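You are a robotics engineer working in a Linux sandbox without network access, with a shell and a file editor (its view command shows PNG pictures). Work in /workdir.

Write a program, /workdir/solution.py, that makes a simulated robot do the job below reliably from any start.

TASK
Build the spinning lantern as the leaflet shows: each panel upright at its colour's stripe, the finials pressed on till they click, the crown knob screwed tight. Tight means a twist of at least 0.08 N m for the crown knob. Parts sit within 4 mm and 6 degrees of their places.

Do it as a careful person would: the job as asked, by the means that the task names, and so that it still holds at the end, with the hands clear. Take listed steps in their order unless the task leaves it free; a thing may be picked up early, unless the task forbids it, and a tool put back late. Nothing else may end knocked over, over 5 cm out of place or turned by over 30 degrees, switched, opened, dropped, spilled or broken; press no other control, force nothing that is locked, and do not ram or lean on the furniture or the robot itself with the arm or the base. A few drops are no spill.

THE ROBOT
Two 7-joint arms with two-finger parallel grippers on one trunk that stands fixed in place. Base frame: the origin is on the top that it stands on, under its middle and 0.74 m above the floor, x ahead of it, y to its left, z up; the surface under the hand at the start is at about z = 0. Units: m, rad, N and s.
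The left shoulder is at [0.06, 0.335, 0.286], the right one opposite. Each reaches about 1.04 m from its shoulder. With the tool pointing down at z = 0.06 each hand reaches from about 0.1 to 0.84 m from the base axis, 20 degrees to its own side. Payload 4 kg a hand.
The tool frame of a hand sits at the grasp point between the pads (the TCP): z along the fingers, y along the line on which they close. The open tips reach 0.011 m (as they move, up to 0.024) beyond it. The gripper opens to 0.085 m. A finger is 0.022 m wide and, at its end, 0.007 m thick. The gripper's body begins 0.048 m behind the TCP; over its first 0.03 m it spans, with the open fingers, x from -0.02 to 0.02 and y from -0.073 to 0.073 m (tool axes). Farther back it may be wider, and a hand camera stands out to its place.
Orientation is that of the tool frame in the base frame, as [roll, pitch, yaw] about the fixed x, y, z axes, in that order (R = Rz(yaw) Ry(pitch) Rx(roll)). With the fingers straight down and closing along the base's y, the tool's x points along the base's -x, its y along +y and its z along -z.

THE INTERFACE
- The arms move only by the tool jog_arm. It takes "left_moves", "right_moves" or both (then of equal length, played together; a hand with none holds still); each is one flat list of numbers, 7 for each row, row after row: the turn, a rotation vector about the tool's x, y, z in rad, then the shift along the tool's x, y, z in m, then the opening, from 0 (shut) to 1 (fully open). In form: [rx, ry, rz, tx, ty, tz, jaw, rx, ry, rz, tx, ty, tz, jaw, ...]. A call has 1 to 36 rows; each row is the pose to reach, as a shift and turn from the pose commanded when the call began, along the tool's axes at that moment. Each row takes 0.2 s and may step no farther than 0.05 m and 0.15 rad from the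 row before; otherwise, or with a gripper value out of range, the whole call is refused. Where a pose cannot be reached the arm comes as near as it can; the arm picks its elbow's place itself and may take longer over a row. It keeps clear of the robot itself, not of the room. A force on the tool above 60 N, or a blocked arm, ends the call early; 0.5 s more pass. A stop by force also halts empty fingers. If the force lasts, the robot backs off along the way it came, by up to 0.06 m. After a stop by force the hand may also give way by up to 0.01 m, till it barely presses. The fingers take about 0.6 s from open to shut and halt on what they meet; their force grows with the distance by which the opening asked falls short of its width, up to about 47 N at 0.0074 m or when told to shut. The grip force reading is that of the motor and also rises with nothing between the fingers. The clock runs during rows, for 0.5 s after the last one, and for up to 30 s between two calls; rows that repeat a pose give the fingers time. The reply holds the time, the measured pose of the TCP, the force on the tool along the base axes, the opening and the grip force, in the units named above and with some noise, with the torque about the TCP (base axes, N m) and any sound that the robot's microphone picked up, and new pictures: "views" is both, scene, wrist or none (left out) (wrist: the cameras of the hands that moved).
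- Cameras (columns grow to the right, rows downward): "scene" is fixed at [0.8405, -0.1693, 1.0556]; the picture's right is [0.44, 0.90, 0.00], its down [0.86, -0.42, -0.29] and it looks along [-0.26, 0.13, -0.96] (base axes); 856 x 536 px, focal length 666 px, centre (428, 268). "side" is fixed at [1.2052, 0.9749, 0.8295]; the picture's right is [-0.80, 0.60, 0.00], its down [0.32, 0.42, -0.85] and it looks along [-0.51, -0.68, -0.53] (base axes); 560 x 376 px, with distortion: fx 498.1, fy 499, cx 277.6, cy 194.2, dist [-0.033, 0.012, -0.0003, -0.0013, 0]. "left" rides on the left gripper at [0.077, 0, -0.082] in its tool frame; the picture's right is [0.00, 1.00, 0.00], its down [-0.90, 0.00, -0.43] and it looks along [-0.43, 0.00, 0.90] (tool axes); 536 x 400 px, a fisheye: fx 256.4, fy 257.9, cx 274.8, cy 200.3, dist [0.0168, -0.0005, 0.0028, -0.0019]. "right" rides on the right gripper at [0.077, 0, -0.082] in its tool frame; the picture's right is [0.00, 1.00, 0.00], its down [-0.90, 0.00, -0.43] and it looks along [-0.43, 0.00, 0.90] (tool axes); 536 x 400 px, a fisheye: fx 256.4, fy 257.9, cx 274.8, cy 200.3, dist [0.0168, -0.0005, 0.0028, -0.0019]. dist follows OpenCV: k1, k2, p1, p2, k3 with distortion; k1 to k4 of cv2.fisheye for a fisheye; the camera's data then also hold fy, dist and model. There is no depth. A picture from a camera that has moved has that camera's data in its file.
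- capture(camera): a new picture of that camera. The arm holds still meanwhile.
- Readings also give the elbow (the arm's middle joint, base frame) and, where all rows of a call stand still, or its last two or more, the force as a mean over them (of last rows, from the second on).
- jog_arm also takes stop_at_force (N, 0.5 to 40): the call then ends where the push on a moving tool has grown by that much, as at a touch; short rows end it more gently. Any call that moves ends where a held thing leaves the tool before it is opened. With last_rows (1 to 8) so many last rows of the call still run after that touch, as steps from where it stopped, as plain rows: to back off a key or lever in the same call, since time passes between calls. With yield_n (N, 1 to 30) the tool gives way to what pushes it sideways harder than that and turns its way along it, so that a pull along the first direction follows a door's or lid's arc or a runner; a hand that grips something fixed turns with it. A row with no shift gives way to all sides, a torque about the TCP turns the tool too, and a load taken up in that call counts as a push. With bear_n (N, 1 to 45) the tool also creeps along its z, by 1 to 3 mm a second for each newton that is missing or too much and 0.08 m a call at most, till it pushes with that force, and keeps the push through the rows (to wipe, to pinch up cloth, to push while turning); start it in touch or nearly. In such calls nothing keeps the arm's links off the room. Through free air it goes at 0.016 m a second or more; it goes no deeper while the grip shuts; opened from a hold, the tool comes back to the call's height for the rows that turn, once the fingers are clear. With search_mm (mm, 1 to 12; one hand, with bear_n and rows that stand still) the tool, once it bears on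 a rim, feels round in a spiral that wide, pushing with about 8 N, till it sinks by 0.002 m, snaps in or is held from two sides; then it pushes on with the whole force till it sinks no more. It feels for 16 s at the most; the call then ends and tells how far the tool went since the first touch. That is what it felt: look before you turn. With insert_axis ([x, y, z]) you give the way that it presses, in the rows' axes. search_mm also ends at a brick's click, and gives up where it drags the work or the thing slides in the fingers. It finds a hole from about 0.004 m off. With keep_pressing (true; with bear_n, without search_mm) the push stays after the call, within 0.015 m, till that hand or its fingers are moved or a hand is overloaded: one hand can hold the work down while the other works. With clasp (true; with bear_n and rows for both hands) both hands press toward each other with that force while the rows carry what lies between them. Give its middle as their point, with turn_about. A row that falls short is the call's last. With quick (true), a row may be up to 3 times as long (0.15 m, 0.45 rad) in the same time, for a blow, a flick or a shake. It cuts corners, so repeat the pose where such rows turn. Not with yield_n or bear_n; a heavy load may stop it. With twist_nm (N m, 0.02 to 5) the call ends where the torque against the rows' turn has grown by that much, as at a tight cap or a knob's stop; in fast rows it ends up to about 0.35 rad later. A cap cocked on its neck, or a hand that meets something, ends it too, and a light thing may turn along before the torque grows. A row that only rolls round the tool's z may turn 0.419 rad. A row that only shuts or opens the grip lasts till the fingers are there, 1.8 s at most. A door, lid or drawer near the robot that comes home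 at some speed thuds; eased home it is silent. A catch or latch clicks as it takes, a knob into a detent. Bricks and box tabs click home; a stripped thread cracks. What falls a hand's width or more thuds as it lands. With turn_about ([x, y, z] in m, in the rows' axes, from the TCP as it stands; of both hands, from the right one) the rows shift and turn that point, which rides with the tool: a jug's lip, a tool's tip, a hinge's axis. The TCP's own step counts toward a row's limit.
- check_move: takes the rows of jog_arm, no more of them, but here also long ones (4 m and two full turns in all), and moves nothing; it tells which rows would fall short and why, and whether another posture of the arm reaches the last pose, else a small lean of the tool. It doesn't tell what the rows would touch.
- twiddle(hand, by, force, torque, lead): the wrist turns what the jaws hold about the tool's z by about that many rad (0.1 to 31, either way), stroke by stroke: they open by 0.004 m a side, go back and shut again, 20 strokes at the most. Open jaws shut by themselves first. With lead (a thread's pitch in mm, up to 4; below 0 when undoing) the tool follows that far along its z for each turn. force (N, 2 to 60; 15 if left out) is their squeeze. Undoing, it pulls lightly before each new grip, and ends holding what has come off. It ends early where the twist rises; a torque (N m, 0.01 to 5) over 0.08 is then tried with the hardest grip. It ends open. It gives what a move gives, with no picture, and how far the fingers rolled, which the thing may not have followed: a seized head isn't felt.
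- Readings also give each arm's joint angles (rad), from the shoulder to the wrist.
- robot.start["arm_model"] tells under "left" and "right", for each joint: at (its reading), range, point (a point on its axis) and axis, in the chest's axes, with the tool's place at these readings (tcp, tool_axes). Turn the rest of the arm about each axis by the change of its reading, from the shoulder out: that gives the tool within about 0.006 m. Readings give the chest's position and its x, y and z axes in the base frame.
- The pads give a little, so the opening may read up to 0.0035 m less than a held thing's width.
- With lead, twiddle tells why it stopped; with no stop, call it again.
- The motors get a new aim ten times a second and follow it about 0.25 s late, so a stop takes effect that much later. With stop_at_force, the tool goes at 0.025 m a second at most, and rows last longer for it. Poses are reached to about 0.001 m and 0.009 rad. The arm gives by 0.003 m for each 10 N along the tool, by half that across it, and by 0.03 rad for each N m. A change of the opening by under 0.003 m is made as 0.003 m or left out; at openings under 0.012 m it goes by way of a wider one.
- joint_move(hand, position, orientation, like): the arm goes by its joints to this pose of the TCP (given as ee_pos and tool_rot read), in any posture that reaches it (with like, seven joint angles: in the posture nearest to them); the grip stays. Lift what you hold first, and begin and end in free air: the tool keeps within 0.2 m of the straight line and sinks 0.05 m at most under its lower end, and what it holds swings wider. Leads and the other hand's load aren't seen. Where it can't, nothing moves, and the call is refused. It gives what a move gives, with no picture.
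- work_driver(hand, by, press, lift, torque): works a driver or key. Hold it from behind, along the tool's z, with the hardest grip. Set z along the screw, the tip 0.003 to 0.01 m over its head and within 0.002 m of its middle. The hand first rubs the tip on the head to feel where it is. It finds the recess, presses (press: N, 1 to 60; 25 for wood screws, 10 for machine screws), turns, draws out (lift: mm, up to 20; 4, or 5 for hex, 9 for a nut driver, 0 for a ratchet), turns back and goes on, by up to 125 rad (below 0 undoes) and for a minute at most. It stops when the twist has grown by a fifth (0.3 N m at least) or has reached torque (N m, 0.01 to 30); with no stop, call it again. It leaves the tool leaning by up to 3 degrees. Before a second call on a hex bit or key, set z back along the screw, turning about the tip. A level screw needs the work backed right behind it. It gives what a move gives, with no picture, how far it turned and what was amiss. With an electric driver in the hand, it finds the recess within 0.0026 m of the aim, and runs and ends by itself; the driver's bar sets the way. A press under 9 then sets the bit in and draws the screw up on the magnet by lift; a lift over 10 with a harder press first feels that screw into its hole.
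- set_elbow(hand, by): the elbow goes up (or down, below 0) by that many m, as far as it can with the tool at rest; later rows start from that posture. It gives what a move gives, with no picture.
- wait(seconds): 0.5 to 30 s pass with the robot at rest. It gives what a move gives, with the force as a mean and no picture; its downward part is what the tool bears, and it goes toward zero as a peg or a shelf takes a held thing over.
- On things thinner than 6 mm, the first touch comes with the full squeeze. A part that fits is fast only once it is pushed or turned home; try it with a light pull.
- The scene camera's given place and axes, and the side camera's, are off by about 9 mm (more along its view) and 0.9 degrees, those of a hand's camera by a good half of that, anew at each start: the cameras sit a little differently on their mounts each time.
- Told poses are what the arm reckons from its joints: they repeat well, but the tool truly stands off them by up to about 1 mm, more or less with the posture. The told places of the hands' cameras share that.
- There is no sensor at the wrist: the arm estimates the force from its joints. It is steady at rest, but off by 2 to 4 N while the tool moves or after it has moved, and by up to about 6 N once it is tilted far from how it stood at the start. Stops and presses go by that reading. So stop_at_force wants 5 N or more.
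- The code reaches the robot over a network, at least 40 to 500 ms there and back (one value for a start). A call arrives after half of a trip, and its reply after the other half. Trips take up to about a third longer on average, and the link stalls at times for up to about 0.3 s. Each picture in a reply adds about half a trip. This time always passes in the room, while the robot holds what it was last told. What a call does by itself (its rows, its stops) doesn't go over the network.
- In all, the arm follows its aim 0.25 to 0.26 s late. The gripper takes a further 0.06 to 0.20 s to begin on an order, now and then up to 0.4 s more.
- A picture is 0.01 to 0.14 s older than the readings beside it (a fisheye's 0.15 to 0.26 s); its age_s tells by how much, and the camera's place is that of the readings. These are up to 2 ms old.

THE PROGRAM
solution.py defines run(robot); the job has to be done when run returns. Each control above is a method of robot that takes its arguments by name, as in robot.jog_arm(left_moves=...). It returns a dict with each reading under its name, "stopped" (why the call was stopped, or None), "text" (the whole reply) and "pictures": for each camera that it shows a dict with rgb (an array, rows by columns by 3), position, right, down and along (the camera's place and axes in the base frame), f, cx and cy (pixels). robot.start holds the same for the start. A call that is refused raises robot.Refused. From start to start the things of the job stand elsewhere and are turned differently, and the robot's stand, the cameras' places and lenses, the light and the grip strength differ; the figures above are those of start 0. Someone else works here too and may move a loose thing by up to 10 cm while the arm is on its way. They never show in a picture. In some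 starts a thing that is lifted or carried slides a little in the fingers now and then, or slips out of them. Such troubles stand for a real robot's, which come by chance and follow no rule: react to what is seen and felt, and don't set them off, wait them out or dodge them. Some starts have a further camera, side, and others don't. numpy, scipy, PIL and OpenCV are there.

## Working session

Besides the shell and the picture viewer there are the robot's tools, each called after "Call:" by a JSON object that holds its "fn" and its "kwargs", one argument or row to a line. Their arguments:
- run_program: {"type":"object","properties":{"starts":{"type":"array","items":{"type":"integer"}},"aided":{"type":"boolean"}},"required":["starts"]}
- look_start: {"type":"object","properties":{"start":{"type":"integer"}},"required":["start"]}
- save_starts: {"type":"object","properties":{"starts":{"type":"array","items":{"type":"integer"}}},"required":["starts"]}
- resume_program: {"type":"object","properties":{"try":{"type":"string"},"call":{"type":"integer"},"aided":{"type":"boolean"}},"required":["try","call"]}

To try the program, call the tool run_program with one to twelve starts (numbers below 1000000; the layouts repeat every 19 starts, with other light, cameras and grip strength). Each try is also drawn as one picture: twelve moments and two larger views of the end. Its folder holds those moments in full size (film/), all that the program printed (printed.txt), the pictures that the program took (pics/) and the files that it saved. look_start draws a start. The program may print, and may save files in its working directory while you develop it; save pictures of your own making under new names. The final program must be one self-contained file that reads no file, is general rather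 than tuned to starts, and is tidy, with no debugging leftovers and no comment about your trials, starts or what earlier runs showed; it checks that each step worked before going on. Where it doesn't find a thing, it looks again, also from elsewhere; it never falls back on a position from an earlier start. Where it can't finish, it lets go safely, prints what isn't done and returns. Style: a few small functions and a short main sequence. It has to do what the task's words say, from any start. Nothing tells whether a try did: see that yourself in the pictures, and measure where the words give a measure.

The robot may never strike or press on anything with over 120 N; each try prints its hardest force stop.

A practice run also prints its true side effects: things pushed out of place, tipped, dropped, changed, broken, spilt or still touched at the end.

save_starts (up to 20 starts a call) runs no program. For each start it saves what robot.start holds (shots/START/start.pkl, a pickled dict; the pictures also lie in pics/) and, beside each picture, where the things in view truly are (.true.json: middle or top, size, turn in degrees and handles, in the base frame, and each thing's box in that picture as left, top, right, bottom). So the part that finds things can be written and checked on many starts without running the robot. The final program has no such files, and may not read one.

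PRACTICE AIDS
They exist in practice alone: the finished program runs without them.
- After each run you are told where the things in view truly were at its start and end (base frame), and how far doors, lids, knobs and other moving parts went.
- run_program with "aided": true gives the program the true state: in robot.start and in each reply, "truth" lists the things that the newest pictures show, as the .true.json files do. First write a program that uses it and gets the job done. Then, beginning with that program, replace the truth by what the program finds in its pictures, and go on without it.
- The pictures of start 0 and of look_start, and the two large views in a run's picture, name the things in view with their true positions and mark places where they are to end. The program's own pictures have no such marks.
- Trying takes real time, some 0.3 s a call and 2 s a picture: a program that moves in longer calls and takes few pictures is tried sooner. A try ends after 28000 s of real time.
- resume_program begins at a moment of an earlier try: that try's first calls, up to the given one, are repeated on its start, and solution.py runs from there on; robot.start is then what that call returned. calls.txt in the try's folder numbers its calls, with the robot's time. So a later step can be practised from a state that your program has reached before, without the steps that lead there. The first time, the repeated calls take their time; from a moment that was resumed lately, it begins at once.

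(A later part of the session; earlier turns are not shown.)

```bash
cd /workdir; cat src/g_job.py; cat dev/dbg.py dev/build.sh dev/resume.sh
```

```text
# ---------------------------------------------------------------- picking

class Slip(Exception):
    """A part has left the fingers."""


def check_hold(arm):
    if not arm.holds(arm.load.part):
        raise Slip


def sight(bench, arm, thing):
    """Looks whether a loose thing is still there, and refines its pose."""
    part, view = thing.part, arm.snap().behind(bench.near(thing))
    twist = 0.5 if part is POST else 20
    found = refit([view], part, thing.pose, rise=0.5, twist=twist)
    note_fit('sight', view, part, thing.pose, found)  #DBG
    if found.support < 0.5 or found.count < 20:
        return False
    both = refit([view] + thing.views, part, found.pose, (3, 2, 2), rise=0.5, twist=twist)
    note_fit('both', view, part, thing.pose, both)  #DBG
    still = np.linalg.norm(Thing(part, both.pose).middle - Thing(part, found.pose).middle) < 4 * MM and both.support > 0.5
    pose, thing.views = (both.pose, thing.views + [view]) if still else (found.pose, [view])
    if not part.period:
        pose = belly_down(pose) if is_lying(thing.pose) else pose @ turn(z=yaw_of(inv(pose) @ thing.pose))
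    thing.pose = rested(part, pose)
    return True


def grab(bench, plan):
    """Grips the thing as planned and draws it steadily up; tells whether the hand has it."""
    arm, thing, part = plan.arm, plan.thing, plan.thing.part
    hand = thing.pose @ plan.grip
    back = unit(UP - hand[2, 1] * hand[:3, 1])
    clear = shift(*back * (thing.skin[:, 2].max() - apply(hand, skin(fingers(part.width)))[:, 2].min() + 20 * MM)) @ hand
    arm.move(clear)
    arm.feel((hand, 5 * MM))
    if arm.pose[2, 3] - hand[2, 3] < 2.5 * MM:
        arm.grip(part.width - part.squeeze)
        if arm.holds(part):
            # The fingers centre and square the part, but only across the line on which they close.
            error = to_six(inv(arm.pose) @ hand) * (1, 0, 1, 0, 1, 0)
            arm.move(clear, step=8 * MM)
            if arm.holds(part):
                arm.load = Thing(part, from_six(error) @ inv(plan.grip))
                bench.loose.remove(thing)
                return True
    log('  ! grab failed')  #DBG
    arm.grip(part.width + PLAY)
    arm.move(clear, step=0.02)
    return False


def let_go(arm):
    """Opens the fingers and draws them up off the part."""
    part = arm.load.part
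    rise = arm.held.skin[:, 2].max() - apply(arm.pose, skin(fingers(part.width)))[:, 2].min() + 25 * MM
    arm.load = None
    arm.grip(max(part.width + 11 * MM, 14 * MM))
    arm.move(raised(arm.aim, rise), step=0.02)


def set_down(bench, arm, goal):
    """Sets the held part down outside the lantern."""
    part, hand = arm.load.part, goal @ inv(arm.load.pose)
    bench.travel(arm, raised(hand, 0.02))
    check_hold(arm)
    arm.feel((raised(hand, 8 * MM), 5 * MM), (raised(hand, -4 * MM), 1.5 * MM), force=6)
    log('   stood at %.1f' % ((arm.pose - hand)[2, 3] * 1e3))  #DBG
    let_go(arm)
    if abs(tilt_of(goal) - ROCK) < DEG:
        goal = shift(*apply(goal, (-part.width / 2, 0, 0)) + unit(goal[:3, 0] * (1, 1, 0)) * part.width / 2)
    bench.loose.append(Thing(part, goal))


def pick(bench, part, goal):
    """Takes a part of the kind in the way that suits the goal, standing it up first if it lies; gives the plan."""
    fresh = []
    for _ in range(10):
        things = [thing for thing in bench.loose if thing.part is part] or bench.look_for(part)
        plans = [plan_carry(bench, thing, goal) for thing in things if not is_lying(thing.pose)] or [plan_stand(bench, thing) for thing in things]
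        if not plans:
            raise Trouble(f"no {part.name} was found")
        plan = min(plans, key=lambda plan: plan.cost)
        arm, thing = plan.arm, plan.thing
        log('PICK', part.name, arm.name, 'cost %.2f' % plan.cost, 'grip', s6(plan.grip), 'at', s6(thing.pose), 'goal', s6(plan.goal))  #DBG
        arm.opening = min(part.width + PLAY, WIDEST)
        bench.travel(arm, raised(thing.pose @ plan.grip, 0.045 if is_lying(thing.pose) else part.size[2] - part.tips + 0.03))
        if not sight(bench, arm, thing) and thing not in fresh:
            log('  ! not sighted')  #DBG
            bench.loose.remove(thing)
            fresh = bench.look_for(part, thing.middle)
            continue
        fresh = []
        if grab(bench, plan):
            if not is_lying(thing.pose):
                return plan
            set_down(bench, arm, plan.goal)
    raise Trouble(f"the {part.name} could not be picked up")


# ---------------------------------------------------------------- measuring at the lantern

def needs_watcher(part):
    """Tells whether the part stands so far out of the fingers that the other hand's camera can see how it hangs."""
    return part.size.max() > 0.05


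def look(bench, arm, part):
    """The hands' pictures of the lantern. The first updates its pose, and the other is brought in line with that."""
    base = inv(bench.plinth.pose)
    model = [Solid(apply(base @ thing.pose, solid.points), solid.tint) for thing in bench.built for solid in thing.part.solids]
    views, lined_up = [], []
    for eye in [arm, bench.other(arm)][:1 + needs_watcher(part)]:
        view, other = eye.snap(), bench.other(eye)
        view.hands.append((HAND + fingers(other.gap), other.pose))
        views.append(view.behind(bench.loose + ([arm.held] if arm.load else [])))
        found = fit([view], model, shift(*bench.plinth.pose[:2, 3]) @ turn(z=yaw_of(bench.plinth.pose)), (2, 2, 0.3, 0.05, 0.05, 1.5))
        note_fit('lantern', view, PLINTH, bench.plinth.pose, found)  #DBG
        if found.support > 0.4 and found.count > 60:
            if lined_up:
                view.pose = bench.plinth.pose @ inv(found.pose) @ view.pose
            else:
                bench.move_lantern(found.pose)
            lined_up.append(view)
    if not lined_up:
        follow_plinth(bench, views)
    return views


def follow_plinth(bench, views):
    """Finds the plinth again after it has been moved."""
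    places = likely_places(views, PLINTH, around(bench.plinth.middle, 0.14), 2)
    found = max((refit(views, PLINTH, place, (14, 12, 8, 6, 4, 3, 2)) for place in places), key=lambda found: found.support, default=None)
    log('  ! lantern not seen', found and (s6(found.pose), found.support, found.count))  #DBG
    if found and found.support > 0.5 and found.count > 100:
        bench.move_lantern(found.pose)


def fit_load(bench, arm, views):
    """Finds how the part sits in the fingers: it may have slid down and swung about the pads."""
    part, pose = arm.load.part, arm.held.pose
    views = [view.behind(bench.built) for view in views]
    pads = upright(arm.pose @ shift(z=finger_reach(arm.gap) - PINCH))
    slack = np.array((1.5, 0.4, 2, 0.4, 2, 0.4) if needs_watcher(part) else (0.15, 0.4, 2, 0.4, 0.8, 0.4))
    swings = [pads @ turn(y=angle * DEG) @ inv(pads) for angle in ((0, -5, 5) if part.size[2] > 0.1 else (0,))]
    starts = [raised(swing @ pose, -drop) for drop in np.arange(0, part.size[2] - part.tips, 6 * MM) for swing in swings]
    fits = [fit(views, part.solids, start, 1.4 * slack, (6, 4, 3), pads) for start in starts]
    best = max(fits, key=lambda found: found.support + 0.03 * (found is fits[0]))
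    found = fit(views, part.solids, best.pose, slack, (3, 2, 2), pads)
    for view in views: note_fit('load', view, part, pose, found)  #DBG
    log('   in hand change', s6(inv(pads) @ found.pose @ inv(pose) @ pads), 'first %.2f' % fits[0].support)  #DBG
    if found.support > 0.35:
        arm.load.pose = inv(arm.pose) @ found.pose


def host_offset(bench, arm, views, seat):
    """How far the tops of the seat's hosts stand off their places."""
    offsets = []
    for host in (host.thing for host in seat.hosts):
        top, screens = (0, 0, host.part.size[2]), bench.near(host) + [arm.held]
        found = fit([view.behind(screens) for view in views], host.part.solids, host.pose, (0.8, 0.8, 0.3, 0.7, 0.7, 2), (6, 4, 3, 2, 2))
        for view in views: note_fit('host', view, host.part, host.pose, found)  #DBG
        offsets.append((apply(found.pose, top) - apply(host.pose, top)) * (found.support > 0.4 and found.count > 15))
    log('   offsets', (np.array(offsets) * 1e3).round(1).tolist())  #DBG
    return np.mean(offsets, axis=0) * (1, 1, 0) if offsets else np.zeros(3)


def shows_seated(bench, views, thing):
    """Tells whether the views show the thing where it belongs."""
    found = fit([view.behind(bench.near(thing)) for view in views], thing.part.solids, thing.pose, (1.5, 1.5, 1.5, 1.5, 1.5, 2))
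    for view in views: note_fit('placed', view, thing.part, thing.pose, found)  #DBG
    error = inv(thing.pose) @ found.pose
    return found.support > 0.4 and found.count > 12 and np.linalg.norm(error[:3, 3]) < 3.5 * MM and tilt_of(error) < 5 * DEG


# ---------------------------------------------------------------- placing

NUDGES = np.array([(0, 0, 0), (0, 0, 0), (1.3, 0, 0), (-1.3, 0, 0), (0, 1.3, 0), (0, -1.3, 0)]) * MM
THREAD, PITCH = 5.8 * MM, 1 * MM  # how far the knob goes down its thread, in all and in one turn
THREAD_TURN = 2 * np.pi * THREAD / PITCH


class Seat:
    """A part's place on the plinth. entry is how far above it the part meets what guides it: the hosts, or else the plinth."""

    def __init__(self, part, pose, entry, hosts=()):
        self.part, self.pose, self.entry, self.hosts, self.thing = part, pose, entry * MM, hosts, None


def post_watcher(bench, arm, seat, home):
    """Brings the free hand's camera to bear on the mouth of the seat, if there is a way."""
    watcher, mouth = bench.other(arm), apply(bench.plinth.pose @ seat.pose, (0, 0, seat.entry + 0.01))
    with suppress(Trouble):
        bench.travel(watcher, plan_watch(watcher, [arm.aim, raised(home, seat.entry), home], mouth))


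def lower(arm, home, entry, offset):
    """Lowers the part through the mouth of its seat, which stands off by the offset, till it touches down."""
    mouth = shift(*offset) @ raised(home, entry)
    level = max(arm.aim[2, 3], mouth[2, 3] + 16 * MM)
    arm.move(*[raised(pose, level - pose[2, 3]) for pose in (arm.aim, mouth)], raised(mouth, 16 * MM))
    arm.feel((raised(mouth, 6 * MM), 5 * MM), (raised(mouth, -6 * MM), 2 * MM), (raised(home, 5 * MM), 5 * MM), (raised(home, -7 * MM), 2 * MM))
    log('   height %.1f' % ((arm.pose - home)[2, 3] * 1e3), 'lateral', (arm.pose - home)[:2, 3] * 1e3)  #DBG
    check_hold(arm)


def insert(bench, plan, seat):
    """Brings the held part into its seat; tells whether it sits there. It draws the part back and measures anew when it catches."""
    arm, spot = plan.arm, inv(bench.plinth.pose) @ plan.goal

    def home():
        return bench.plinth.pose @ spot @ inv(arm.load.pose)

    def is_home():
        return (arm.pose - home())[2, 3] < min(3 * MM, seat.entry / 2)

    for nudge in NUDGES:
        bench.travel(arm, shift(*unit(home()[:3, 0] * (1, 1, 0)) * -0.035) @ raised(home(), seat.entry + 0.02))
        check_hold(arm)
        if needs_watcher(seat.part):
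            post_watcher(bench, arm, seat, home())
        views = look(bench, arm, seat.part)
        check_hold(arm)
        fit_load(bench, arm, views)
        arm.heard = ""
        lower(arm, home(), seat.entry, host_offset(bench, arm, views, seat) + nudge)
        if not is_home():
            fit_load(bench, arm, look(bench, arm, seat.part))
            log('  ! caught; now height %.1f' % ((arm.pose - home())[2, 3] * 1e3))  #DBG
        if is_home():
            return True
        arm.move(raised(arm.aim, max(0, (home() - arm.aim)[2, 3] + seat.entry) + 16 * MM), step=8 * MM)
    return False


def click_finial(arm, finial):
    """Presses on the finial's tip with the shut fingers, harder each time, till it clicks."""
    arm.grip(0)
    tip = apply(finial.pose, (0, 0, FINIAL.size[2]))
    hand = shift(*(tip - apply(arm.aim, (0, 0, finger_reach(0))))) @ arm.aim
    inward = unit((arm.shoulder - tip) * (1, 1, 0))
    for forces in ((16, 24, 32, 40), (40, 15)):
        if "snap" not in arm.heard:
            arm.move(raised(hand, 8 * MM))
            arm.feel((raised(hand, -6 * MM), 2 * MM))
            log('   tip at %.1f' % ((arm.pose - hand)[2, 3] * 1e3))  #DBG
        for force in forces:
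            if "snap" not in arm.heard:
                arm.feel((shift(*(0.15 * inward - UP) * 0.04) @ arm.aim, 2.5 * MM), force=force)
    arm.move(raised(hand, 25 * MM))
    finial.pose = raised(finial.pose, -1.3 * MM)
    return "snap" in arm.heard


def screw_knob(bench, arm):
    """Turns the knob down its thread; tells whether it came tight, and not long before the thread's end."""
    rolled = 0
    while rolled < 2 * THREAD_TURN:
        reply = bench.robot.twiddle(hand=arm.name, by=31, force=30, torque=0.13, lead=PITCH / MM)
        reason, rolled = arm.read(reply), rolled + max(1, reply["fingers rolled"])
        arm.aim, arm.opening = arm.pose, arm.gap
        st(arm, 'twiddle', True)  #DBG
        if reason:
            return "torque" in reason and rolled > THREAD_TURN / 2
    return False


def confirm(bench, arm, thing):
    """Looks whether a thing sits in its place under the hand, if need be from two more sides."""
    if np.linalg.norm(arm.pose[:2, 3] - thing.middle[:2]) > 0.08:
        return False
    for aside in (None, 0.05, -0.1):
        if aside:
            bench.travel(arm, raised(upright(arm.aim), 0.01) @ shift(y=aside))
        if shows_seated(bench, look(bench, arm, thing.part), thing):
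            return True
    log('  ! not confirmed')  #DBG
    return False


def mount(bench, seat):
    """Fetches a part for the seat and fits it, beginning again if it slips out or won't go in."""
    save_state(bench, seat)  #DBG
    part = seat.part
    for _ in range(5):
        thing, fast = Thing(part, bench.plinth.pose @ seat.pose), None
        try:
            plan = pick(bench, part, thing.pose)
            arm = plan.arm
            if not insert(bench, plan, seat):
                log('  ! put back')  #DBG
                set_down(bench, arm, plan.thing.pose)
                continue
            fast = part is not KNOB or screw_knob(bench, arm)
            let_go(arm)
        except Slip:
            arm = next(arm for arm in bench.arms if arm.load)
            log('SLIP', part.name, s6(arm.pose))  #DBG
            arm.load = None
            arm.grip(part.width + PLAY)
        spot = arm.pose[:3, 3]
        thing.pose = raised(bench.plinth.pose @ seat.pose, -THREAD * (part is KNOB and bool(fast)))
        bench.doubtful = [thing]
        seated = (part is KNOB and fast) or confirm(bench, arm, thing) or (not bench.look_for(part, spot) and fast)
        bench.doubtful = []
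        if seated:
            seat.thing = thing
            bench.built.append(thing)
            if part is FINIAL and not click_finial(arm, thing):
                print("Not done: a finial did not click")
            if part is KNOB and not fast:
                print("Not done: the crown knob is not tight")
            return
    raise Trouble(f"the {part.name} could not be fitted")


# ---------------------------------------------------------------- the leaflet

def leaflet(bench):
    """The seats in the leaflet's order; of like parts, the one farthest from the left shoulder comes first."""
    corners = sorted(CORNERS, key=lambda corner: -np.linalg.norm(apply(bench.plinth.pose, np.r_[corner, 0] * MM) - bench.arms[1].shoulder))
    lights = [Seat(LIGHT, shift(x * MM, 0, 18 * MM), 8) for x in (28, -28)]
    spindle = Seat(SPINDLE, shift(z=8.5 * MM), 17.5)
    drum = Seat(DRUM, shift(z=71 * MM), 56.5, [spindle])
    vane = Seat(VANE, shift(z=111 * MM), 16.5, [drum])
    posts = [Seat(POST, shift(x * MM, y * MM, 10 * MM), 16) for x, y in corners]
    panels = [Seat(part, STRIPES[tint] @ shift(55 * MM, 0, 26 * MM), 110.5, [post for post in posts if post.pose[:3, 3] @ STRIPES[tint][:3, 0] > 0])
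              for tint, part in PANELS.items()]
    roof = Seat(ROOF, shift(z=136.3 * MM), 16, posts)
    finials = [Seat(FINIAL, raised(post.pose, 132.5 * MM), 10, [post]) for post in posts]
    return [*lights, spindle, drum, vane, *posts, *panels, roof, *finials, Seat(KNOB, shift(z=156.2 * MM + THREAD), 4.3, [roof])]


def build(bench):
    try:
        if bench.plinth is None:
            bench.survey()
            bench.seats = leaflet(bench)
        for seat in bench.seats:
            if seat.thing is None:
                mount(bench, seat)
    except Trouble as trouble:
        print("Not done:", trouble)
    bench.park()


def run(robot):
    build(Bench(robot))


import pickle
def A(*a): return np.array(a,float)
def s6(p): 
    s=to_six(p); return '[%.1f %.1f %.1f | %.1f %.1f %.1f]'%(*(s[:3]*1e3),*(s[3:]/DEG))
np.set_printoptions(precision=4,suppress=True,linewidth=200)
NV=[0]
def keep(H,view):
    NV[0]+=1; view.n=NV[0]
    log('  view',NV[0],H.name)
    with open('views%d.pkl'%(NV[0]//50),'ab') as f:
        pickle.dump(dict(n=NV[0],rgb=view.rgb.astype(np.uint8),focal=view.focal,centre=view.centre,fisheye=view.fisheye,tool=view.tool,camera=H.camera,gap=H.gap,hand=H.name),f)
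def note_fit(label,view,part,pose,found,blockers=None):
    log('  fit',label,part.name,'v%d'%view.n,'sup %.2f/%d'%(found.support,found.count),'d',s6(inv(pose)@found.pose),'at',s6(found.pose))
    with open('fits.pkl','ab') as f:
        pickle.dump(dict(label=label,n=view.n,part=part.name,start=pose,pose=found.pose,support=found.support,blockers=[([(s.points,s.tint) for s in b],w) for b,w in view.blockers]),f)
def log(*a):
    with open('log.txt','a') as f: print(*a,file=f)
def st(H,label='',full=False):
    new={k:v for k,v in H.reply.items() if not k.startswith(('left','right','chest')) and k not in('stopped','text','time','pictures','truth') and v}
    q=H.reply[H.name+'_joint angles']; why=H.reply['stopped'] or ''
    if 'as much as was asked' in why: why='TOUCH '+why[11:17]
    log('   ',H.name[0],'#%d'%CALLS[0],label,'t',H.reply['time'],'p',H.pose[:3,3],'err',s6(inv(H.aim)@H.pose),'gap',H.gap,H.reply[H.name+'_gripper_force'],'F',np.array(H.reply[H.name+'_ft_force']),'q6 %.1f q7 %.1f ey %.2f'%(q[5],q[6],H.reply[H.name+'_elbow'][1]),'sw %.2f tw %.1f'%(H.swivel,H.posture(H.pose)[3]),why[:200],new or '')
    if full: log('      TEXT',' | '.join(l for l in H.reply['text'].split('\n') if not l.startswith(('left_','right_','chest','time')))[:700], H.reply[H.name+'_moment'])
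CALLS=[0]
class Counted:
    def __init__(s,r): s.r=r; s.start=r.start; s.Refused=r.Refused
    def __getattr__(s,n):
        f=getattr(s.r,n)
        def g(**k):
            CALLS[0]+=1; return f(**k)
        return g
import io,base64,zlib,traceback,time
ALLP={p.name:p for p in [PLINTH,*KIT]}
def flat(bench):
    T={id(t):i for i,t in enumerate(bench.loose+bench.built)}
    return dict(calls=CALLS[0],nv=NV[0],things=[(t.part.name,t.pose) for t in bench.loose+bench.built],nloose=len(bench.loose),ground=bench.ground.astype(np.float16),board=bench.board,
        arms=[dict(camera=a.camera,aim=a.aim,opening=a.opening,bound=a.bound) for a in bench.arms],seats=[(s.pose,T.get(id(s.thing))) for s in bench.seats])
def save_state(bench,seat):
    i=bench.seats.index(seat); log('STEP',i,seat.part.name,'call',CALLS[0],'cpu %.0f'%time.process_time(),'wall %.0f'%(time.time()-T0))
    open('state%02d.pkz'%i,'wb').write(zlib.compress(pickle.dumps(flat(bench))))
def restore(bench,d):
    CALLS[0]=d['calls']; NV[0]=d['nv']; T=[Thing(ALLP[n],p) for n,p in d['things']]
    bench.loose,bench.built=T[:d['nloose']],T[d['nloose']:]; bench.plinth=bench.built[0]; bench.ground=d['ground'].astype(np.float32); bench.board=d.get('board')
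    for a,e in zip(bench.arms,d['arms']): a.__dict__.update(e)
    bench.seats=leaflet(bench)
    for s in bench.seats:
        for p,i in d['seats']:
            if i is not None and T[i].part is s.part and np.linalg.norm((p-s.pose)[:3,3])<.005: s.thing=T[i]
RESUME=None
T0=time.time()
def run(robot):
    bench=Bench(Counted(robot))
    if RESUME: restore(bench,pickle.loads(zlib.decompress(base64.b64decode(RESUME))))
    try: build(bench)
    except Exception:
        log(traceback.format_exc()); print(traceback.format_exc()[-400:])
    log('END wall %.0f'%(time.time()-T0))
#!/bin/bash
# usage: build.sh [extra files appended]
cd /workdir && cat src/*.py "$@" > solution.py && python3 -m py_compile solution.py && wc -l solution.py
#!/bin/bash
# usage: resume.sh run_dir step [extra]  -> builds solution.py that resumes there, prints the call number
cd /workdir; f=$(printf "%s/state%02d.pkz" $1 $2); echo "RESUME='$(base64 -w0 $f)'" > /tmp/res.py; dev/build.sh dev/dbg.py /tmp/res.py $3; grep "^STEP $2 " $1/log.txt
```

```bash
cd /workdir; cat src/c_vision.py src/c_zfind.py
```

```text
# ---------------------------------------------------------------- pictures

GAMMA = 2.2
BLUR = 0.15  # pixels by which all edges of a picture may seem to lie farther in or out


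def tint_score(tint, rgb):
    """How much of a tint the colours have; it steps down across an outline of that tint."""
    r, g, b = np.moveaxis(rgb + 12.0, -1, 0)
    if tint == "red":
        return (r - g) / (r + g)
    if tint == "green":
        return (2 * g - r - b) / (2 * g + r + b) * 1.5
    if tint == "blue":
        return (2 * b - r - g) / (2 * b + r + g)
    if tint == "yellow":
        return (np.minimum(r, g) - b) / 255
    if tint == "gold":
        return (np.minimum(r, g) - b) / (np.minimum(r, g) + b)
    if tint == "white":
        least = np.minimum(np.minimum(r, g), b)
        return 0.6 * least / np.maximum(np.maximum(r, g), b) + 0.3 * np.log(least / 255)
    if tint == "grey":
        return np.minimum(np.minimum(r, g), b) / np.maximum(np.maximum(r, g), b)
    return np.log((r + g + b) / 765) / (2 if tint == "bright" else -2)


class View:
    """A picture with its camera's pose and lens."""

    def __init__(self, picture, pose):
        self.rgb, self.pose = picture["rgb"].astype(np.float32), pose
        self.focal = np.array([picture["f"], picture.get("fy", picture["f"])])
        self.centre = np.array([picture["cx"], picture["cy"]])
        self.fisheye = picture["dist"] if picture.get("model") == "fisheye" else None
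        self.hands, self.blockers, self.likeness = [], [], {}

    def behind(self, things):
        """The view, with the hands and these things marked as hiding what is behind them."""
        self.blockers = self.hands + [(thing.part.solids, thing.pose) for thing in things]
        return self

    def project(self, points):
        local = (points - self.pose[:3, 3]) @ self.pose[:3, :3]
        if self.fisheye is None:
            return local[..., :2] / local[..., 2:] * self.focal + self.centre
        off = np.hypot(local[..., 0], local[..., 1]) + 1e-12
        angle = np.arctan2(off, local[..., 2]).clip(0, 1.45)
        bent = angle * np.polyval(np.r_[self.fisheye[::-1], 1], angle ** 2)
        return local[..., :2] * (bent / off)[..., None] * self.focal + self.centre

    def shows(self, pixels, margin=3):
        height, width = self.rgb.shape[:2]
        inside = np.all((pixels > margin) & (pixels < [width - margin, height - margin]), axis=-1)
        if self.fisheye is not None:
            inside &= np.linalg.norm(pixels - self.centre, axis=-1) < 0.49 * width - margin
        return inside

    def colours(self, pixels):
        pixels = pixels.astype(np.float32)
        return cv2.remap(self.rgb, pixels[..., 0], pixels[..., 1], cv2.INTER_CUBIC, borderMode=cv2.BORDER_REPLICATE).clip(0, 255)


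def outline(view, solids, pose):
    """The visible outline of a part: points in its own frame, their tints and their normals in the picture."""
    eye = apply(inv(pose), view.pose[:3, 3])
    pixel = 1 / view.focal[0]
    rims = [(solid, *solid.rim(eye, 2.5 * pixel)) for solid in solids if solid.tint]
    owner = np.concatenate([[solids.index(solid)] * len(points) for solid, points, _ in rims])
    points, out = (np.vstack([rim[k] for rim in rims]) for k in (1, 2))
    palette = np.array([solid.tint or "" for solid in solids])
    tints = palette[owner]
    rays, depth = unit(points - eye), np.linalg.norm(points - eye, axis=1)
    outer = rays + 2 * pixel * out
    others = owner != np.arange(len(solids))[:, None]
    hidden = np.array([solid.entry(eye, rays) for solid in solids]) < depth - 0.4 * MM
    beside = np.where(others, [solid.entry(eye, outer) - 1e-7 * k for k, solid in enumerate(solids)], np.inf)
    crowded = (beside < depth - 2 * MM) & [solid.distance(points) > 0.2 * MM for solid in solids]
    alike = np.isfinite(beside.min(0)) & (palette[beside.argmin(0)] == tints)
    keep = ~(np.any(others & (hidden | crowded), axis=0) | alike)
    for blockers, where in view.blockers:
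        local = inv(where) @ pose
        for solid in blockers:
            for probe in (rays - 2 * pixel * out, outer):
                keep &= solid.entry(apply(local, eye), probe @ local[:3, :3].T) > depth + 2 * MM
    pixels = view.project(apply(pose, points))
    ahead = view.project(apply(pose, points + 0.1 * MM * np.cross(rays, out))) - pixels
    normals = unit(ahead[:, ::-1] * [1, -1])
    normals *= np.sign(np.sum(normals * (view.project(apply(pose, points + 0.1 * MM * out)) - pixels), 1))[:, None]
    keep &= view.shows(pixels)
    return points[keep], tints[keep], pixels[keep], normals[keep]


def find_edges(view, tints, pixels, normals, reach):
    """For each outline pixel, the offset along its normal to the best edge of its tint, and that edge's weight."""
    offsets = np.arange(-reach - 2.5, reach + 2.75, 0.5)
    line = pixels[:, None] + offsets[:, None] * normals[:, None]
    sideways = normals[:, None, ::-1] * [1, -1]
    colours = sum(view.colours(line + k * sideways) for k in (-1, 0, 1)) / 3
    scores = np.zeros(colours.shape[:2])
    for tint in set(tints):
        scores[tints == tint] = tint_score(tint, colours[tints == tint])
    contrast = scores[:, :-6] - scores[:, 6:]
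    contrast[tints == "steel"] = np.abs(contrast[tints == "steel"])
    light = 255 * (colours / 255) ** GAMMA
    step = unit(light[:, :-6] - light[:, 6:])[:, 2:-2]
    rise = light[:, 2:-4] - light[:, 4:-2]
    before, slope, after = (np.sum(rise[:, 2 + k:rise.shape[1] - 2 + k] * step, -1) for k in (-1, 0, 1))
    sharp = np.linalg.norm(colours[:, 4:-6] - colours[:, 6:-4], axis=-1)
    peak = (slope >= before) & (slope >= after) & (slope > 0)
    weight = np.clip(contrast[:, 2:-2] / 0.12, 0, 1) * np.clip(sharp / 8, 0, 1) * peak
    merit = weight * np.sqrt(np.clip(contrast[:, 2:-2], 0, 0.4)) / (1 + (offsets[5:-5] / reach) ** 2)
    best = np.arange(len(pixels)), merit.argmax(1)
    fine = 0.25 * (after - before)[best] / np.maximum((2 * slope - before - after)[best], 1e-6)
    return offsets[5:-5][best[1]] + fine.clip(-0.25, 0.25), weight[best]


class Fit:
    """A fitted pose, and the share of the outline that the pictures bear out."""

    def __init__(self, pose, support, count):
        self.pose, self.support, self.count = pose, support, count


def settle(views, solids, arrange, freedoms, reaches):
    """Finds the x, kept near 0, for which the outline at the pose arrange(x) lies on the pictures' edges."""
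    x = np.zeros(freedoms)
    for reach in reaches:
        found = []
        for view in views:
            points, tints, pixels, normals = outline(view, solids, arrange(x))
            if len(points):
                offsets, weights = find_edges(view, tints, pixels, normals, reach)
                found.append((view, points, normals, pixels + offsets[:, None] * normals, weights))
        if not found:
            return Fit(arrange(x), 0.0, 0)

        def misfit(pose):
            return np.concatenate([np.sum((v.project(apply(pose, p)) - goal) * n, 1) for v, p, n, goal, _ in found])

        weights = np.concatenate([f[4] for f in found])
        errors = misfit(arrange(x))
        slopes = np.array([misfit(arrange(x + 0.01 * axis)) - errors for axis in np.eye(freedoms)]).T / 0.01
        slopes, step = np.c_[slopes, np.full(len(errors), BLUR)], np.zeros(freedoms + 1)
        for scale in np.geomspace(reach, max(0.15 * reach, 0.4), 6):
            trust = weights / (1 + ((errors + slopes @ step) / scale) ** 2) ** 2 / max(1, 0.25 * reach) ** 2
            step = -np.linalg.solve(slopes.T * trust @ slopes + np.eye(freedoms + 1), slopes.T @ (trust * errors) + np.r_[x, 0])
        x += step[:-1]
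    return Fit(arrange(x), float(np.mean(weights / (1 + misfit(arrange(x)) ** 4))), len(weights))


def fit(views, solids, start, slack, reaches=(8, 5, 3, 2, 2), frame=None):
    """Fits a part's pose. slack tells how free it is along (mm) and about (degrees) the axes of frame, by default its own."""
    frame = start if frame is None else frame
    scale, local = np.asarray(slack) * np.repeat([MM, DEG], 3), inv(frame) @ start
    return settle(views, solids, lambda x: frame @ from_six(x * scale) @ local, 6, reaches)


def fit_camera(views, plinth):
    """Fits the plinth together with the camera's seat on the hand that took the views; gives both."""
    scale = np.r_[4 * MM, 4 * MM, 6 * MM, 0.6 * DEG, 0.6 * DEG, 0.6 * DEG, 10 * MM, 10 * MM, 5 * DEG]

    def arrange(x):
        x = x * scale
        for view in views:
            view.pose = view.tool @ MOUNT @ from_six(x[:6])
        return plinth @ shift(*x[6:8]) @ turn(z=x[8])

    return settle(views, PLINTH.solids, arrange, 9, (14, 12, 8, 6, 4, 3, 2, 2)), inv(views[0].tool) @ views[0].pose


# ---------------------------------------------------------------- searching

TABLE = np.array([[0.36, -0.56], [0.76, 0.64]])
CELL = 2 * MM
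LIKENESS = {"red": (0.2, 0.4), "green": (0.2, 0.35), "blue": (0.1, 0.3), "yellow": (0.17, 0.32), "gold": (0.2, 0.4),
            "white": (0.25, 0.45), "steel": (0.65, 0.85), "dark": (0.3, 0.55)}


class Thing:
    """A part, where it is, and the views that showed it there."""

    def __init__(self, part, pose, views=()):
        self.part, self.pose, self.views = part, pose, list(views)

    @property
    def middle(self):
        return apply(self.pose, (0, 0, 0.45 * self.part.size[2]))

    @property
    def skin(self):
        return apply(self.pose, self.part.skin)

    def covers(self, point):
        return self.part.bulk.distance(apply(inv(self.pose), point)) < 5 * MM


def around(point, radius):
    return np.asarray(point[:2]) + [[-radius], [radius]]


def likeness(view, tint):
    """How like the tint each pixel looks."""
    if tint not in view.likeness:
        view.likeness[tint] = np.interp(tint_score(tint.replace("steel", "grey"), view.rgb), LIKENESS[tint], (0, 1)).astype(np.float32)
    return view.likeness[tint]


def stray_likeness(view, part, known):
    """How like the part's main tint each pixel looks, less the known things of that tint, and with a panel's picture filled in."""
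    image = likeness(view, part.tint).copy()
    for points in (apply(thing.pose, solid.points) for thing in known for solid in thing.part.solids if solid.tint == part.tint):
        hull = cv2.convexHull(view.project(points).round().astype(np.int32))
        cv2.polylines(cv2.fillConvexPoly(image, hull, 0), [hull], True, 0, 3)
    if part.flat:
        vivid = (image > 0) & (tint_score(part.tint, view.rgb) > 1.15 * LIKENESS[part.tint][1])
        blobs, image = cv2.findContours(cv2.erode(vivid.astype(np.uint8), None), cv2.RETR_EXTERNAL, cv2.CHAIN_APPROX_SIMPLE)[0], 0.5 * image
        for blob in blobs:
            cv2.fillConvexPoly(image, cv2.convexHull(blob), 1)
    return image


def level_map(views, images, points):
    """The views' images at a level grid of points, as a mean over the views that show it."""
    total, weight = 0.0, 1e-6
    for view, image in zip(views, images):
        coarse = cv2.resize(points, None, fx=0.25, fy=0.25, interpolation=cv2.INTER_AREA)
        pixels = view.project(coarse)
        trust = view.shows(pixels) / np.sum((coarse - view.pose[:3, 3]) ** 2, axis=-1)
        fine = cv2.resize(np.dstack([pixels, trust]).astype(np.float32), points.shape[1::-1])
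        total = total + fine[..., 2] * cv2.remap(image, fine[..., 0], fine[..., 1], cv2.INTER_LINEAR)
        weight = weight + fine[..., 2]
    return total / weight


def level_grid(zone, height):
    rows, columns = 4 * np.ceil((zone[1] - zone[0]) / (4 * CELL)).astype(int)
    return np.dstack([*np.mgrid[:rows, :columns] * CELL + zone[0][:, None, None], np.full((rows, columns), height)])


def stencil(part, height, tint, yaw):
    """The part's cross-section in that tint, less a band round it; it sums to zero."""
    half = int(np.hypot(*part.size[:2]) / 2 / CELL) + 6
    x, y = np.mgrid[-half:half + 1, -half:half + 1] * CELL
    points = apply(turn(z=-yaw), np.dstack([x, y, np.full_like(x, height)]))
    inside = np.any([solid.distance(points) < CELL / 3 for solid in part.solids if solid.tint == tint], axis=0)
    near, far = (cv2.dilate(inside.astype(np.uint8), cv2.getStructuringElement(cv2.MORPH_ELLIPSE, (size, size))) for size in (3, 9))
    return (inside / inside.sum() - (far - near) / np.sum(far - near)).astype(np.float32)


def likely_places(views, part, zone, count):
    """Rough upright poses where the pictures look most like the part, best first."""
    x, y, _ = level_grid(zone, 0.0).transpose(2, 0, 1)
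    maps = {(height, tint): level_map(views, [likeness(view, tint) for view in views], level_grid(zone, part.level + height))
            for height in part.slices for tint in {solid.tint for solid in part.solids if solid.tint in LIKENESS and solid.spans(height)}}
    yaws = np.arange(0, part.period or 1e-3, (10 if part is PLINTH else 5) * DEG)
    scores = np.array([np.mean([cv2.filter2D(likeness, -1, stencil(part, *key, yaw), borderType=cv2.BORDER_REPLICATE)
                                for key, likeness in maps.items()], axis=0) for yaw in yaws])
    best, places = scores.max(0), []
    while len(places) < count and best.max() > 0.05:
        cell = np.unravel_index(best.argmax(), best.shape)
        places.append(shift(x[cell], y[cell], part.level) @ turn(z=yaws[scores[:, cell[0], cell[1]].argmax()]))
        best[np.hypot(x - x[cell], y - y[cell]) < 0.7 * part.size[:2].max()] = 0
    return places


def is_lying(pose):
    return tilt_of(pose) > 1


def is_tumbled(part, pose):
    """Tells whether a part is neither in its rack nor, if it has none, nearly level on the table or a board."""
    if part.racked:
        return tilt_of(pose) > 8 * DEG or abs(pose[2, 3] - part.level) > 3 * MM
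    return apply(pose, part.bulk.points)[:, 2].min() > 14 * MM or 25 * DEG < tilt_of(pose) < 80 * DEG


def refit(views, part, pose, reaches=(8, 5, 3, 2, 2), rise=4, twist=20):
    """Fits a part that rests on something, in the nearest views that show it."""
    middle = Thing(part, pose).middle
    views = sorted((view for view in views if view.shows(view.project(middle))), key=lambda view: np.linalg.norm(view.pose[:3, 3] - middle))
    if is_tumbled(part, pose):
        return fit(views[:4], part.solids, pose, (4, 4, rise, rise, rise, 5), reaches, shift(*middle))
    lean = 0.5 if is_lying(pose) else part.lean
    return fit(views[:4], part.solids + part.cover, pose, (6, 6, 0.05 if part.racked else rise, lean, lean, twist), reaches, shift(*middle))


def fit_at(views, part, place):
    """The best fit at a rough place; the small round parts may have toppled."""
    starts = [place]
    if part in (FINIAL, KNOB):
        starts += [place @ shift(z=part.width / 2) @ turn(z=way * DEG) @ turn(y=np.pi / 2) @ shift(z=-part.slices[0]) for way in range(0, 360, 45)]
    if part is POST:
        starts = [place @ turn(z=yaw * DEG) for yaw in (0, 30, 60)]
    if part.flat:
        starts = [place @ shift(x=aside * MM) @ turn(z=yaw * DEG) for aside in (-5, 0, 5) for yaw in (-12, 0, 12)]
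    best = max((refit(views, part, start, (9, 6, 4, 3)) for start in starts), key=lambda found: found.support)
    return refit(views, part, best.pose, (4, 3, 2, 2))


def search(views, part, zone, known, count=1):
    """Up to count things of a kind, none of them where a known thing is."""
    places = [place for place in likely_places(views, part, zone, count + 20) if not any(thing.covers(Thing(part, place).middle) for thing in known)]
    things = []
    for found in sorted((fit_at(views, part, place) for place in places[:count + 4]), key=lambda found: -found.support):
        thing = Thing(part, found.pose, views)
        thing.support = found.support  #DBG
        if found.support > 0.52 and found.count > 25 and not any(other.covers(thing.middle) for other in known + things):
            things.append(thing)
    return things[:count]


def swarm(volume, inside, outside, random):
    """The pose that puts the inside points where the volume is full and the outside ones where it is empty, by breeding the best guesses.

    Gives that pose, from the volume's corner, and how well it does so."""
    probes = np.vstack([inside, outside])
    weights = np.r_[np.full(len(inside), 1 / len(inside)), np.full(len(outside), -0.7 / len(outside))]
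    odds = volume.ravel().astype(float) ** 4 + 1e-12
    middles = np.transpose(np.unravel_index(random.choice(odds.size, 4000, p=odds / odds.sum()), volume.shape)).astype(float)
    turns, volume = Rotation.from_quat(random.normal(size=(4000, 4))), np.pad(volume, 1)
    for spread in np.geomspace(1, 0.04, 28):
        spots = (probes @ turns.as_matrix().transpose(0, 2, 1) / CELL + middles[:, None] + 1.5).astype(int).clip(0, np.array(volume.shape) - 1)
        scores = volume[spots[..., 0], spots[..., 1], spots[..., 2]] @ weights
        best = np.argsort(-scores)[:150].repeat(10)
        noise = spread * random.normal(size=(len(best), 6)) * (np.arange(len(best)) % 10 > 0)[:, None]
        middles, turns = middles[best] + noise[:, :3] * (0.1 * np.ptp(inside, axis=0).max() / CELL), Rotation.from_rotvec(0.3 * noise[:, 3:]) * turns[best]
    return shift(*middles[0] * CELL) @ turn(*turns[0].as_rotvec()), scores.max()


def right_way_up(views, part, pose):
    """Of the two poses that fit a panel's field, the one with the wavy line at the foot."""
    band = np.array([(0, side * y, z) for side in (1, -1) for y in range(14, 32) for z in range(11, 20)]) * MM
    poses = pose, pose @ shift(z=106 * MM) @ turn(x=np.pi)
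    return max(poses, key=lambda pose: np.median([tint_score(part.tint, view.colours(view.project(apply(pose, band))[None])).std() for view in views]))


def search_tumbled(views, part, zone, known):
    """A thing of a kind that lies or leans anyhow, as a list; it is empty if the views show none."""
    body, random = [solid for solid in part.solids if solid.tint == part.tint], np.random.default_rng(0)
    points = skin(body, part.size.max() / 30)
    middle, size = (points.min(0) + points.max(0)) / 2, np.ptp(points, axis=0)
    grown = middle + (points - middle) * (1 + 12 * MM / size * (size > 5 * MM))
    grown = grown[np.min([solid.distance(grown) for solid in body], axis=0) > 3 * MM]
    inside, outside = (random.permutation(points)[:130] - middle for points in (points, grown))
    images = [stray_likeness(view, part, known) for view in views]
    volume = np.dstack([level_map(views, images, level_grid(zone, height)) for height in np.arange(0, 0.21, CELL)]) ** 2
    views = [view.behind(known) for view in views]
    for _ in range(3):
        local, score = swarm(volume, inside, outside, random)
        rough = shift(*zone[0]) @ local
        starts = [rough @ turn(x=way * np.pi / 2) @ side @ shift(*-middle) for way in range(4) for side in (np.eye(4), turn(z=np.pi / 4))]
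        best = max((fit(views, part.solids, start, (4,) * 6, (8, 6, 4, 3), rough) for start in starts), key=lambda found: found.support)
        found = fit(views, part.solids, right_way_up(views, part, best.pose) if part.flat else best.pose, (3,) * 6, (4, 3, 2, 2), rough)
        log('   tumbled?', part.name, s6(found.pose), '%.2f %.2f/%d' % (score, found.support, found.count))  #DBG
        if score > 0.3 and found.support > 0.55 and found.count > 40:
            return [Thing(part, found.pose, views)]
        spots = (apply(local, points - middle) / CELL).round().astype(int)
        volume[tuple(slice(max(0, low - 2), high + 3) for low, high in zip(spots.min(0), spots.max(0)))] = 0
    return []
```

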